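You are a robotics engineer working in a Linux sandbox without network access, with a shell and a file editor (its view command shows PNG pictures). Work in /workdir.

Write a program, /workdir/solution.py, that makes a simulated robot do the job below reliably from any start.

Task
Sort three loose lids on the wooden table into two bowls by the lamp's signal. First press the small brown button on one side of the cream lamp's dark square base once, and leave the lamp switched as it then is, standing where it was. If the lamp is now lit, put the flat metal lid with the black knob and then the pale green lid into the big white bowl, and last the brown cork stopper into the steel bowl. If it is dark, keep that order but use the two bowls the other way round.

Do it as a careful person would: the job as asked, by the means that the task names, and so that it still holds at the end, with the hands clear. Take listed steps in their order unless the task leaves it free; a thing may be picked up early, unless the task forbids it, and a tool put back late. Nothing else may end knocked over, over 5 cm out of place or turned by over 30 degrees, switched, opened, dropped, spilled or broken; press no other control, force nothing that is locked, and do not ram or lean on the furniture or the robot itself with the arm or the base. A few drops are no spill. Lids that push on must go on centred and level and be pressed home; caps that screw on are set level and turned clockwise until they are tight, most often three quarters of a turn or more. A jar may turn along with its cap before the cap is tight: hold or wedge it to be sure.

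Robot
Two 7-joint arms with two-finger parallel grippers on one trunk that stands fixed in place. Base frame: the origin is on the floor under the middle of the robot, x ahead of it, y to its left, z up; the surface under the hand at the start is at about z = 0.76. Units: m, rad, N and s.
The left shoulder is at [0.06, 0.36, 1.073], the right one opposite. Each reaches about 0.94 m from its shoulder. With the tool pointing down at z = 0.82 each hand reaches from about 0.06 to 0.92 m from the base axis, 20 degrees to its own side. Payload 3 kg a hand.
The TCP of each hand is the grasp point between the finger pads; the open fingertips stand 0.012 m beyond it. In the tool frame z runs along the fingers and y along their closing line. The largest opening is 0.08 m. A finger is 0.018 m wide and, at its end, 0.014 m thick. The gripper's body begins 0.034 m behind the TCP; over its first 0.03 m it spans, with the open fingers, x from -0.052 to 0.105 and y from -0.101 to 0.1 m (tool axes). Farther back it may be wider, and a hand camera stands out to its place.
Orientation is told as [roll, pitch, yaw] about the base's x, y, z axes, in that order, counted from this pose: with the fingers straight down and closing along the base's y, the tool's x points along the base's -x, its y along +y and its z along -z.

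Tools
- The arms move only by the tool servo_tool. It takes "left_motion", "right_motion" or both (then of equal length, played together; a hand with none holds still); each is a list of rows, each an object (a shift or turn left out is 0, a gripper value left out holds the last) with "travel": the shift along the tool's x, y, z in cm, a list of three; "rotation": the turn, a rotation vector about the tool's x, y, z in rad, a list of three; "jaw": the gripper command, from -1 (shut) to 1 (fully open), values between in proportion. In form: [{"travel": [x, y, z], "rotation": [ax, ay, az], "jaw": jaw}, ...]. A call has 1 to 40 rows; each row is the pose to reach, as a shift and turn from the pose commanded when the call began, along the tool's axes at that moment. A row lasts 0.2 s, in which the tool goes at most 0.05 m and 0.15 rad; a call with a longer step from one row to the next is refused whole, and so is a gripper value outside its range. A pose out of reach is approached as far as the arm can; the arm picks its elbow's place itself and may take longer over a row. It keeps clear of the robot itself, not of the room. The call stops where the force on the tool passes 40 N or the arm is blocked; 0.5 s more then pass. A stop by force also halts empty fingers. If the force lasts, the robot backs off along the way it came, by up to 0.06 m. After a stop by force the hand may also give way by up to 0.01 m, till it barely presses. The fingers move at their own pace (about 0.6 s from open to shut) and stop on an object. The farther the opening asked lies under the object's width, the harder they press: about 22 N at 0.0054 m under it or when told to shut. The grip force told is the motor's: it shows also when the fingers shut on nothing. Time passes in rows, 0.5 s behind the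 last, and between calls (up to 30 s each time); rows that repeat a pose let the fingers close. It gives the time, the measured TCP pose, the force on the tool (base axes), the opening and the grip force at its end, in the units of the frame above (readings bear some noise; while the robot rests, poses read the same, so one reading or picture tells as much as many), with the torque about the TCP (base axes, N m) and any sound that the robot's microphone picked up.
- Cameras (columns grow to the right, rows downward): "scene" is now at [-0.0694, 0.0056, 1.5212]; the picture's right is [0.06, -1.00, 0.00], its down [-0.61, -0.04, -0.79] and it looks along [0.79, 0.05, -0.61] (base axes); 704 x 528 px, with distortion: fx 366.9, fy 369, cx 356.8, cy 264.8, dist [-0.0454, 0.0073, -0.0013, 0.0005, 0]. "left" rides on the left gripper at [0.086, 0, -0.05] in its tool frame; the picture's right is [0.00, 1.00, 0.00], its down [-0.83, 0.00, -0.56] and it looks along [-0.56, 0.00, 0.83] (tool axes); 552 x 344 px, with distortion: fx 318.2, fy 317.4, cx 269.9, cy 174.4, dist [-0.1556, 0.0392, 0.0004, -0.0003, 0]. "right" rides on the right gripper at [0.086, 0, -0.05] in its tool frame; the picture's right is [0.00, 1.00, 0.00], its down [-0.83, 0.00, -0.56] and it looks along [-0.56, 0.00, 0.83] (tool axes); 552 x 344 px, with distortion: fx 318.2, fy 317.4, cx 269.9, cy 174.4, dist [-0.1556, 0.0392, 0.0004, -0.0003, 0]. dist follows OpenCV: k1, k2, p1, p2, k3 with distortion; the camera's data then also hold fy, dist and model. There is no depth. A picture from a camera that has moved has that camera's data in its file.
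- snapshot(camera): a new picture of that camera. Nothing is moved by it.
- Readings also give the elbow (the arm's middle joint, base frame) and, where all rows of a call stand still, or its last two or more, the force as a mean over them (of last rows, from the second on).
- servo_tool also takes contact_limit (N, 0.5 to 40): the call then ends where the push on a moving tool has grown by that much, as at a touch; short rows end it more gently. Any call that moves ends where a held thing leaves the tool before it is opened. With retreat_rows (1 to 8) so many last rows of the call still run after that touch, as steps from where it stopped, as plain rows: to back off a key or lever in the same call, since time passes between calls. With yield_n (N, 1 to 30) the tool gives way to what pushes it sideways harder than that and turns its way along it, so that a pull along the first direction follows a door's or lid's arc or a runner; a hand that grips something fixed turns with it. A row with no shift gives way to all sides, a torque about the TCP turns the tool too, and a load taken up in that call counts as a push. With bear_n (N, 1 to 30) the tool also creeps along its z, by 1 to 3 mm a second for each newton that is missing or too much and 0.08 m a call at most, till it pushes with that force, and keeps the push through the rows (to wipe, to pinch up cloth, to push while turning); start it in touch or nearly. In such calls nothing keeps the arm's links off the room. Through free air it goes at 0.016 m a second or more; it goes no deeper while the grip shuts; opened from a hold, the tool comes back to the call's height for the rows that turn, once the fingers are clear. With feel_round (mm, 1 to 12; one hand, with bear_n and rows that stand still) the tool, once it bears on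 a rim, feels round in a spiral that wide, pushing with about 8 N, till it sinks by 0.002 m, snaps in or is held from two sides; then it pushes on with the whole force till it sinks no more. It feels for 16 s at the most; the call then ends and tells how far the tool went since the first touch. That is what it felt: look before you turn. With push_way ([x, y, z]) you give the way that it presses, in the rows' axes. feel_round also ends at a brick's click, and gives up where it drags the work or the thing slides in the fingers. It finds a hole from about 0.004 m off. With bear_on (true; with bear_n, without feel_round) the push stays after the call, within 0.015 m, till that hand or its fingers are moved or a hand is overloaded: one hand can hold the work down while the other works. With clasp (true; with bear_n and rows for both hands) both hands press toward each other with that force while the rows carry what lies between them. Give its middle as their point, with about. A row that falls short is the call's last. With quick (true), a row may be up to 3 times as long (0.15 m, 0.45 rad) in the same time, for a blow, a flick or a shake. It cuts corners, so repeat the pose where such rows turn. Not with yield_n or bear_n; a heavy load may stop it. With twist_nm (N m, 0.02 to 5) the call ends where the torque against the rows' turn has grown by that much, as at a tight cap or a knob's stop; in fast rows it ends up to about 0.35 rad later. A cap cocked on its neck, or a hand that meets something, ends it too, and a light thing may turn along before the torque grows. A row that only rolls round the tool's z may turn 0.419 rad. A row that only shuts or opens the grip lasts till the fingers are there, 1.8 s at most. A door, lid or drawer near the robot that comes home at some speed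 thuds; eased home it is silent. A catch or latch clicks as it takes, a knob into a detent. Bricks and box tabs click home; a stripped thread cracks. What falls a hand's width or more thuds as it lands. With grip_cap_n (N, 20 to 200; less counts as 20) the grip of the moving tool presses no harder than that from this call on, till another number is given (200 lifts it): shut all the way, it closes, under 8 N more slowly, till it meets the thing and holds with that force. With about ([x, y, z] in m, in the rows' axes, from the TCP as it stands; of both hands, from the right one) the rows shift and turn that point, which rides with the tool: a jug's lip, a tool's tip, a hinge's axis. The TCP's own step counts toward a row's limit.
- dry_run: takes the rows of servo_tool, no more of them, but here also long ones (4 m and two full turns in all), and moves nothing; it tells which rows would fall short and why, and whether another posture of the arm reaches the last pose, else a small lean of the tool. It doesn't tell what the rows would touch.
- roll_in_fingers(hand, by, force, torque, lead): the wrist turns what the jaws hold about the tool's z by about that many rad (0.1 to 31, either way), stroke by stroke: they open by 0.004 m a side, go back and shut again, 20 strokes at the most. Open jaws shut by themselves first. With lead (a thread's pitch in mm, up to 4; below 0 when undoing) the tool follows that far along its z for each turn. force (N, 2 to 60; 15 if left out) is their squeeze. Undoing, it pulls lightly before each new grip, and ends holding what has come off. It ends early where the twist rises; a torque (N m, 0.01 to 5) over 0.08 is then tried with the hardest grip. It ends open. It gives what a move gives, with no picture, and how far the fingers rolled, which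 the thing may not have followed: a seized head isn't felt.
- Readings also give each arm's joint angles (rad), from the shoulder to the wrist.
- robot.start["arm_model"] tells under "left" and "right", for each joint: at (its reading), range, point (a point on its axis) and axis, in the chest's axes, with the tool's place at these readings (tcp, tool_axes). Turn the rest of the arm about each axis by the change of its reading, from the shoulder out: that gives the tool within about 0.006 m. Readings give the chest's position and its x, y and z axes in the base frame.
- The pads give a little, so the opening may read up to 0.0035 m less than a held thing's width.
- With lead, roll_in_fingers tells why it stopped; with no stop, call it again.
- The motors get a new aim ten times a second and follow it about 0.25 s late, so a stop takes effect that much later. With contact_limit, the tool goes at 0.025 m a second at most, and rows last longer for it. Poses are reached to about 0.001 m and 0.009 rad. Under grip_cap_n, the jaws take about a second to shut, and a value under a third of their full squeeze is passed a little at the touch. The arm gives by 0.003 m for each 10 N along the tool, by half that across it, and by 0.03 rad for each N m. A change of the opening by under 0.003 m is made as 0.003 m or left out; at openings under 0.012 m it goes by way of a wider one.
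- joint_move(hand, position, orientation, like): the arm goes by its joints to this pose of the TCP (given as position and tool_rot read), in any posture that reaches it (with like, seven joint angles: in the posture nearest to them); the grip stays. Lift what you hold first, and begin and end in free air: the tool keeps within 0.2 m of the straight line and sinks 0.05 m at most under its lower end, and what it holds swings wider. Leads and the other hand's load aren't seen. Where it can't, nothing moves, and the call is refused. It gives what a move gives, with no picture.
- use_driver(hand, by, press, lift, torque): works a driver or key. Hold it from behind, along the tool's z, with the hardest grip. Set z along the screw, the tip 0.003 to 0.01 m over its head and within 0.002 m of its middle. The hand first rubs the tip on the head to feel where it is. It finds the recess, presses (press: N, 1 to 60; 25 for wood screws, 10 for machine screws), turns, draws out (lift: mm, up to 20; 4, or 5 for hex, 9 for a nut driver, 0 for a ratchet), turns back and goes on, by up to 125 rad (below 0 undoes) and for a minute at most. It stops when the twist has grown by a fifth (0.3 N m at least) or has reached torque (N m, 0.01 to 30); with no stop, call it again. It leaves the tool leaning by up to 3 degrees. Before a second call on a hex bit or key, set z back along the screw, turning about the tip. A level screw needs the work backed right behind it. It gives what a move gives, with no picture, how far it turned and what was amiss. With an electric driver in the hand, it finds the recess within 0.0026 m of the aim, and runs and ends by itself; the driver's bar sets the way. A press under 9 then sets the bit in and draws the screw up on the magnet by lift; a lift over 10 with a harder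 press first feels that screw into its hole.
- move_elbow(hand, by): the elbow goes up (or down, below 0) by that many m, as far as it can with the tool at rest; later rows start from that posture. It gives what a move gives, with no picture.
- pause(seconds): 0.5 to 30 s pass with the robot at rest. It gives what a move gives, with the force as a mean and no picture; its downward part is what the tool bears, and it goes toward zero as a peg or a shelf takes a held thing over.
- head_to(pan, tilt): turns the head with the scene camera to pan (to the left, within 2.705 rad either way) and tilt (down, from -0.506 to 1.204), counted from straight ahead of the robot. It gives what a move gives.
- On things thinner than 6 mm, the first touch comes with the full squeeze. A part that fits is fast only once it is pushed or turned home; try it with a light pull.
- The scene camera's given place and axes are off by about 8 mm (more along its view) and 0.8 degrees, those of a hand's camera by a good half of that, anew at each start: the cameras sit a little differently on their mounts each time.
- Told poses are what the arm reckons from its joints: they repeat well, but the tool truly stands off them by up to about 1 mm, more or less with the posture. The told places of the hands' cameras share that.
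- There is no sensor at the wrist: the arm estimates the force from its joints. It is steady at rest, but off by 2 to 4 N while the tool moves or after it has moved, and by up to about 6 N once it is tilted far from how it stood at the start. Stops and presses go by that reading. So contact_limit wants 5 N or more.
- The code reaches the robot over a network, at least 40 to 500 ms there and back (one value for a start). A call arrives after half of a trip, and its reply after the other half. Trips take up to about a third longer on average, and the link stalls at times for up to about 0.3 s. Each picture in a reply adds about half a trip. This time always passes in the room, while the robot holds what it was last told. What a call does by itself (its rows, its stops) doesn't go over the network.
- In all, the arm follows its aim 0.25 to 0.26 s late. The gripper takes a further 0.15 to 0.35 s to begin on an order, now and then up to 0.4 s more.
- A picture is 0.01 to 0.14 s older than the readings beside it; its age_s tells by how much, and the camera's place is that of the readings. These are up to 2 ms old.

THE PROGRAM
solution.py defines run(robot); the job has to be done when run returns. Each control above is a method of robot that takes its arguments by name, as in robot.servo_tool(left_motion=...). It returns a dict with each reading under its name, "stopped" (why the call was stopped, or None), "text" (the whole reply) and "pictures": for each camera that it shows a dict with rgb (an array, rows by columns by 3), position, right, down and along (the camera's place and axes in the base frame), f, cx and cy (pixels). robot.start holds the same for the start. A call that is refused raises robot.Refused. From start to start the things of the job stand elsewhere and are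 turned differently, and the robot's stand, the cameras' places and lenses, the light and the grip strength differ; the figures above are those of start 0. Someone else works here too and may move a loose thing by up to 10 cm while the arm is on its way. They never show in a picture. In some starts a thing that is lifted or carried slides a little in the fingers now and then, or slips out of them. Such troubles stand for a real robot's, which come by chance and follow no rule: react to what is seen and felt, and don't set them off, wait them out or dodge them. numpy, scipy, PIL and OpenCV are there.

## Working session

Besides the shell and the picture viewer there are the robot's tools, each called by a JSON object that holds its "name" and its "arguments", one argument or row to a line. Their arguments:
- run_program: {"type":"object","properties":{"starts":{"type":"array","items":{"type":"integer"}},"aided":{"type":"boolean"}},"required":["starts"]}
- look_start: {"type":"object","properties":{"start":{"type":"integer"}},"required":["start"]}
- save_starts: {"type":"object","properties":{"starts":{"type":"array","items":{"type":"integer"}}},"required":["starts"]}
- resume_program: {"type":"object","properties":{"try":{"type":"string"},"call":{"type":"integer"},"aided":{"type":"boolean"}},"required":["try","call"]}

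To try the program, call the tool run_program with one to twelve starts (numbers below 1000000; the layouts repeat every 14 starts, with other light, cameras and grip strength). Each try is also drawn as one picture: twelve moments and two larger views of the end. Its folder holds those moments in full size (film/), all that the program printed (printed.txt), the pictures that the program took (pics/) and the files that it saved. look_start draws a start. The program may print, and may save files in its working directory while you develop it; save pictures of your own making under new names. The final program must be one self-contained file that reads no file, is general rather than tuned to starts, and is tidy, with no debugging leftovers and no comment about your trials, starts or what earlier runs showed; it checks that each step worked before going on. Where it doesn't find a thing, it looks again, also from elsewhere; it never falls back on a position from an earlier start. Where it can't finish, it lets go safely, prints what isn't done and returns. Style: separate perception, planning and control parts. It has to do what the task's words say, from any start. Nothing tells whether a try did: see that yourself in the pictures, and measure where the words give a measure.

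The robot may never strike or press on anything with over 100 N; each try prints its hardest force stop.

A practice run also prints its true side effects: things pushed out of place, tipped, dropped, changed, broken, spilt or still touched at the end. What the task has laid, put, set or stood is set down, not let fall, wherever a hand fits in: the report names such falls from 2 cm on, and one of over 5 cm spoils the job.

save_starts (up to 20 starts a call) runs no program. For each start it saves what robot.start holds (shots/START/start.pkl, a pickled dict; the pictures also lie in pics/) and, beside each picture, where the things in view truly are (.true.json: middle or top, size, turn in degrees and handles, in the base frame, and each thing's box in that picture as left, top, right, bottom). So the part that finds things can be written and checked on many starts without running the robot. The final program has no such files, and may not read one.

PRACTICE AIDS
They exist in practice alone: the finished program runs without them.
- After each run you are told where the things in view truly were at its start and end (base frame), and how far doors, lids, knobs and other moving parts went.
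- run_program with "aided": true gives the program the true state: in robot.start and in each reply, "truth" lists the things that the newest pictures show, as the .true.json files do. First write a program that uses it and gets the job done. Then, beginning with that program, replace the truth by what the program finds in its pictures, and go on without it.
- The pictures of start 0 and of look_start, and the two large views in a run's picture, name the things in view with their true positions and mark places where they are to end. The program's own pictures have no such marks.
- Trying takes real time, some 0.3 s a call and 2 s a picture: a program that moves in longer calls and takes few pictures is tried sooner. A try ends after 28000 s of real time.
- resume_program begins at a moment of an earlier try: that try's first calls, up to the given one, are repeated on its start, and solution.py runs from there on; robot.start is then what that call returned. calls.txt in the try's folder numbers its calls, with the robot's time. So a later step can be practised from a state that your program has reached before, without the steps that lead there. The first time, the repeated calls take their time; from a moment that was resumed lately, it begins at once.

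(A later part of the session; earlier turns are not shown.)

View /tmp/ends.png

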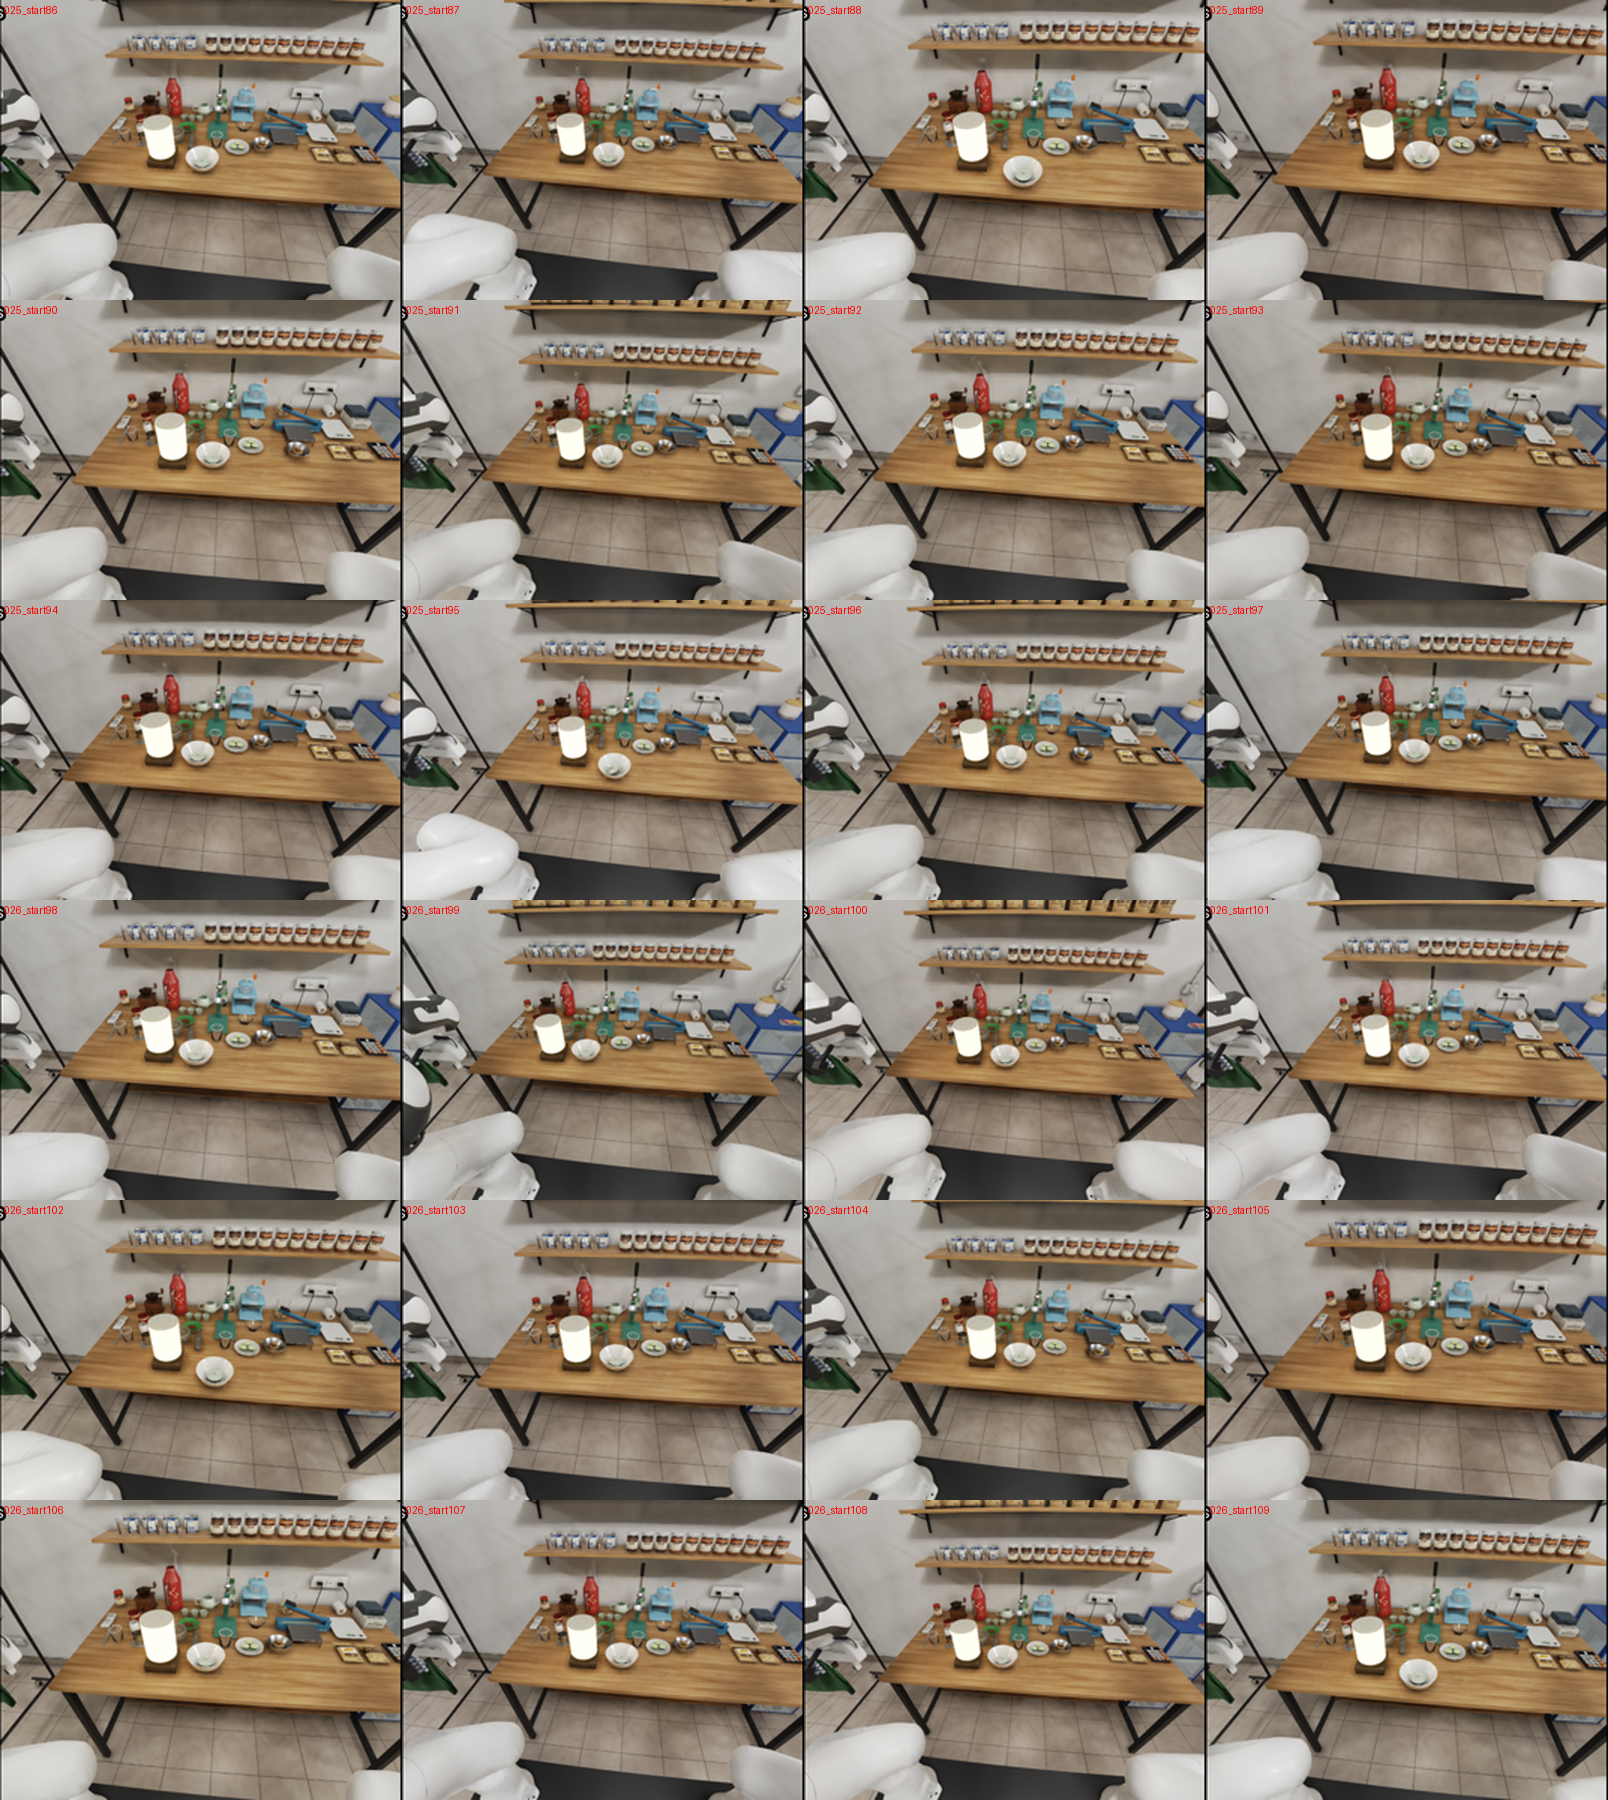

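View /tmp/s101.png

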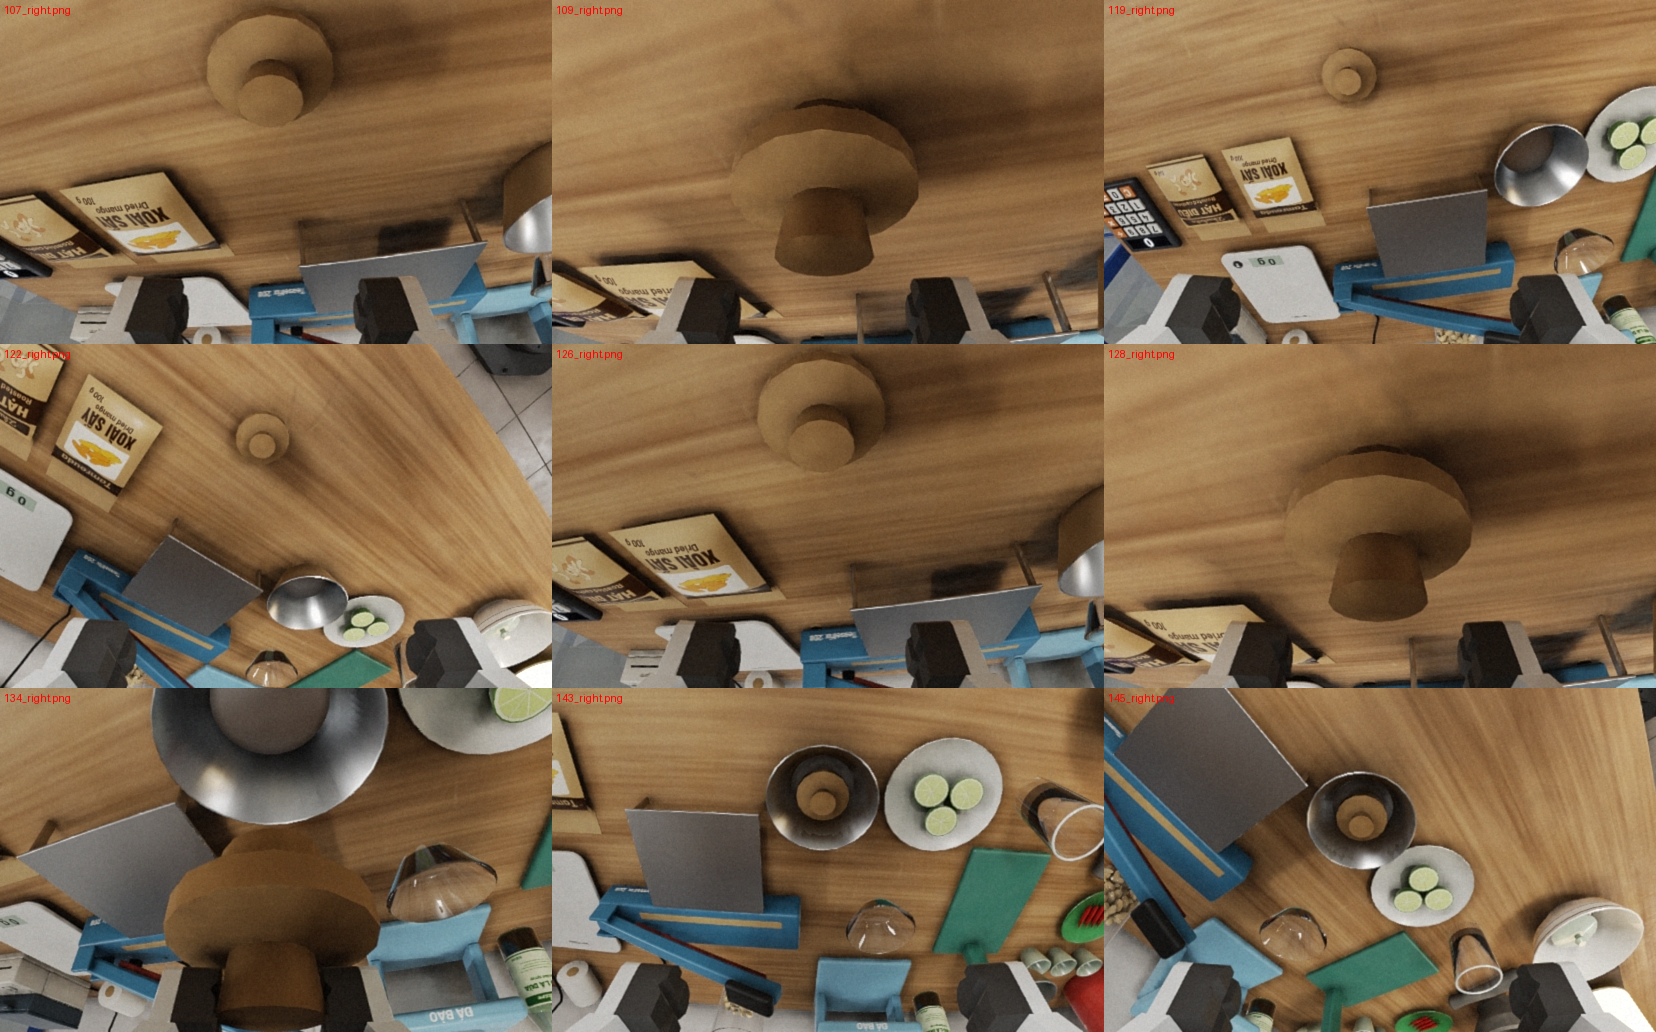

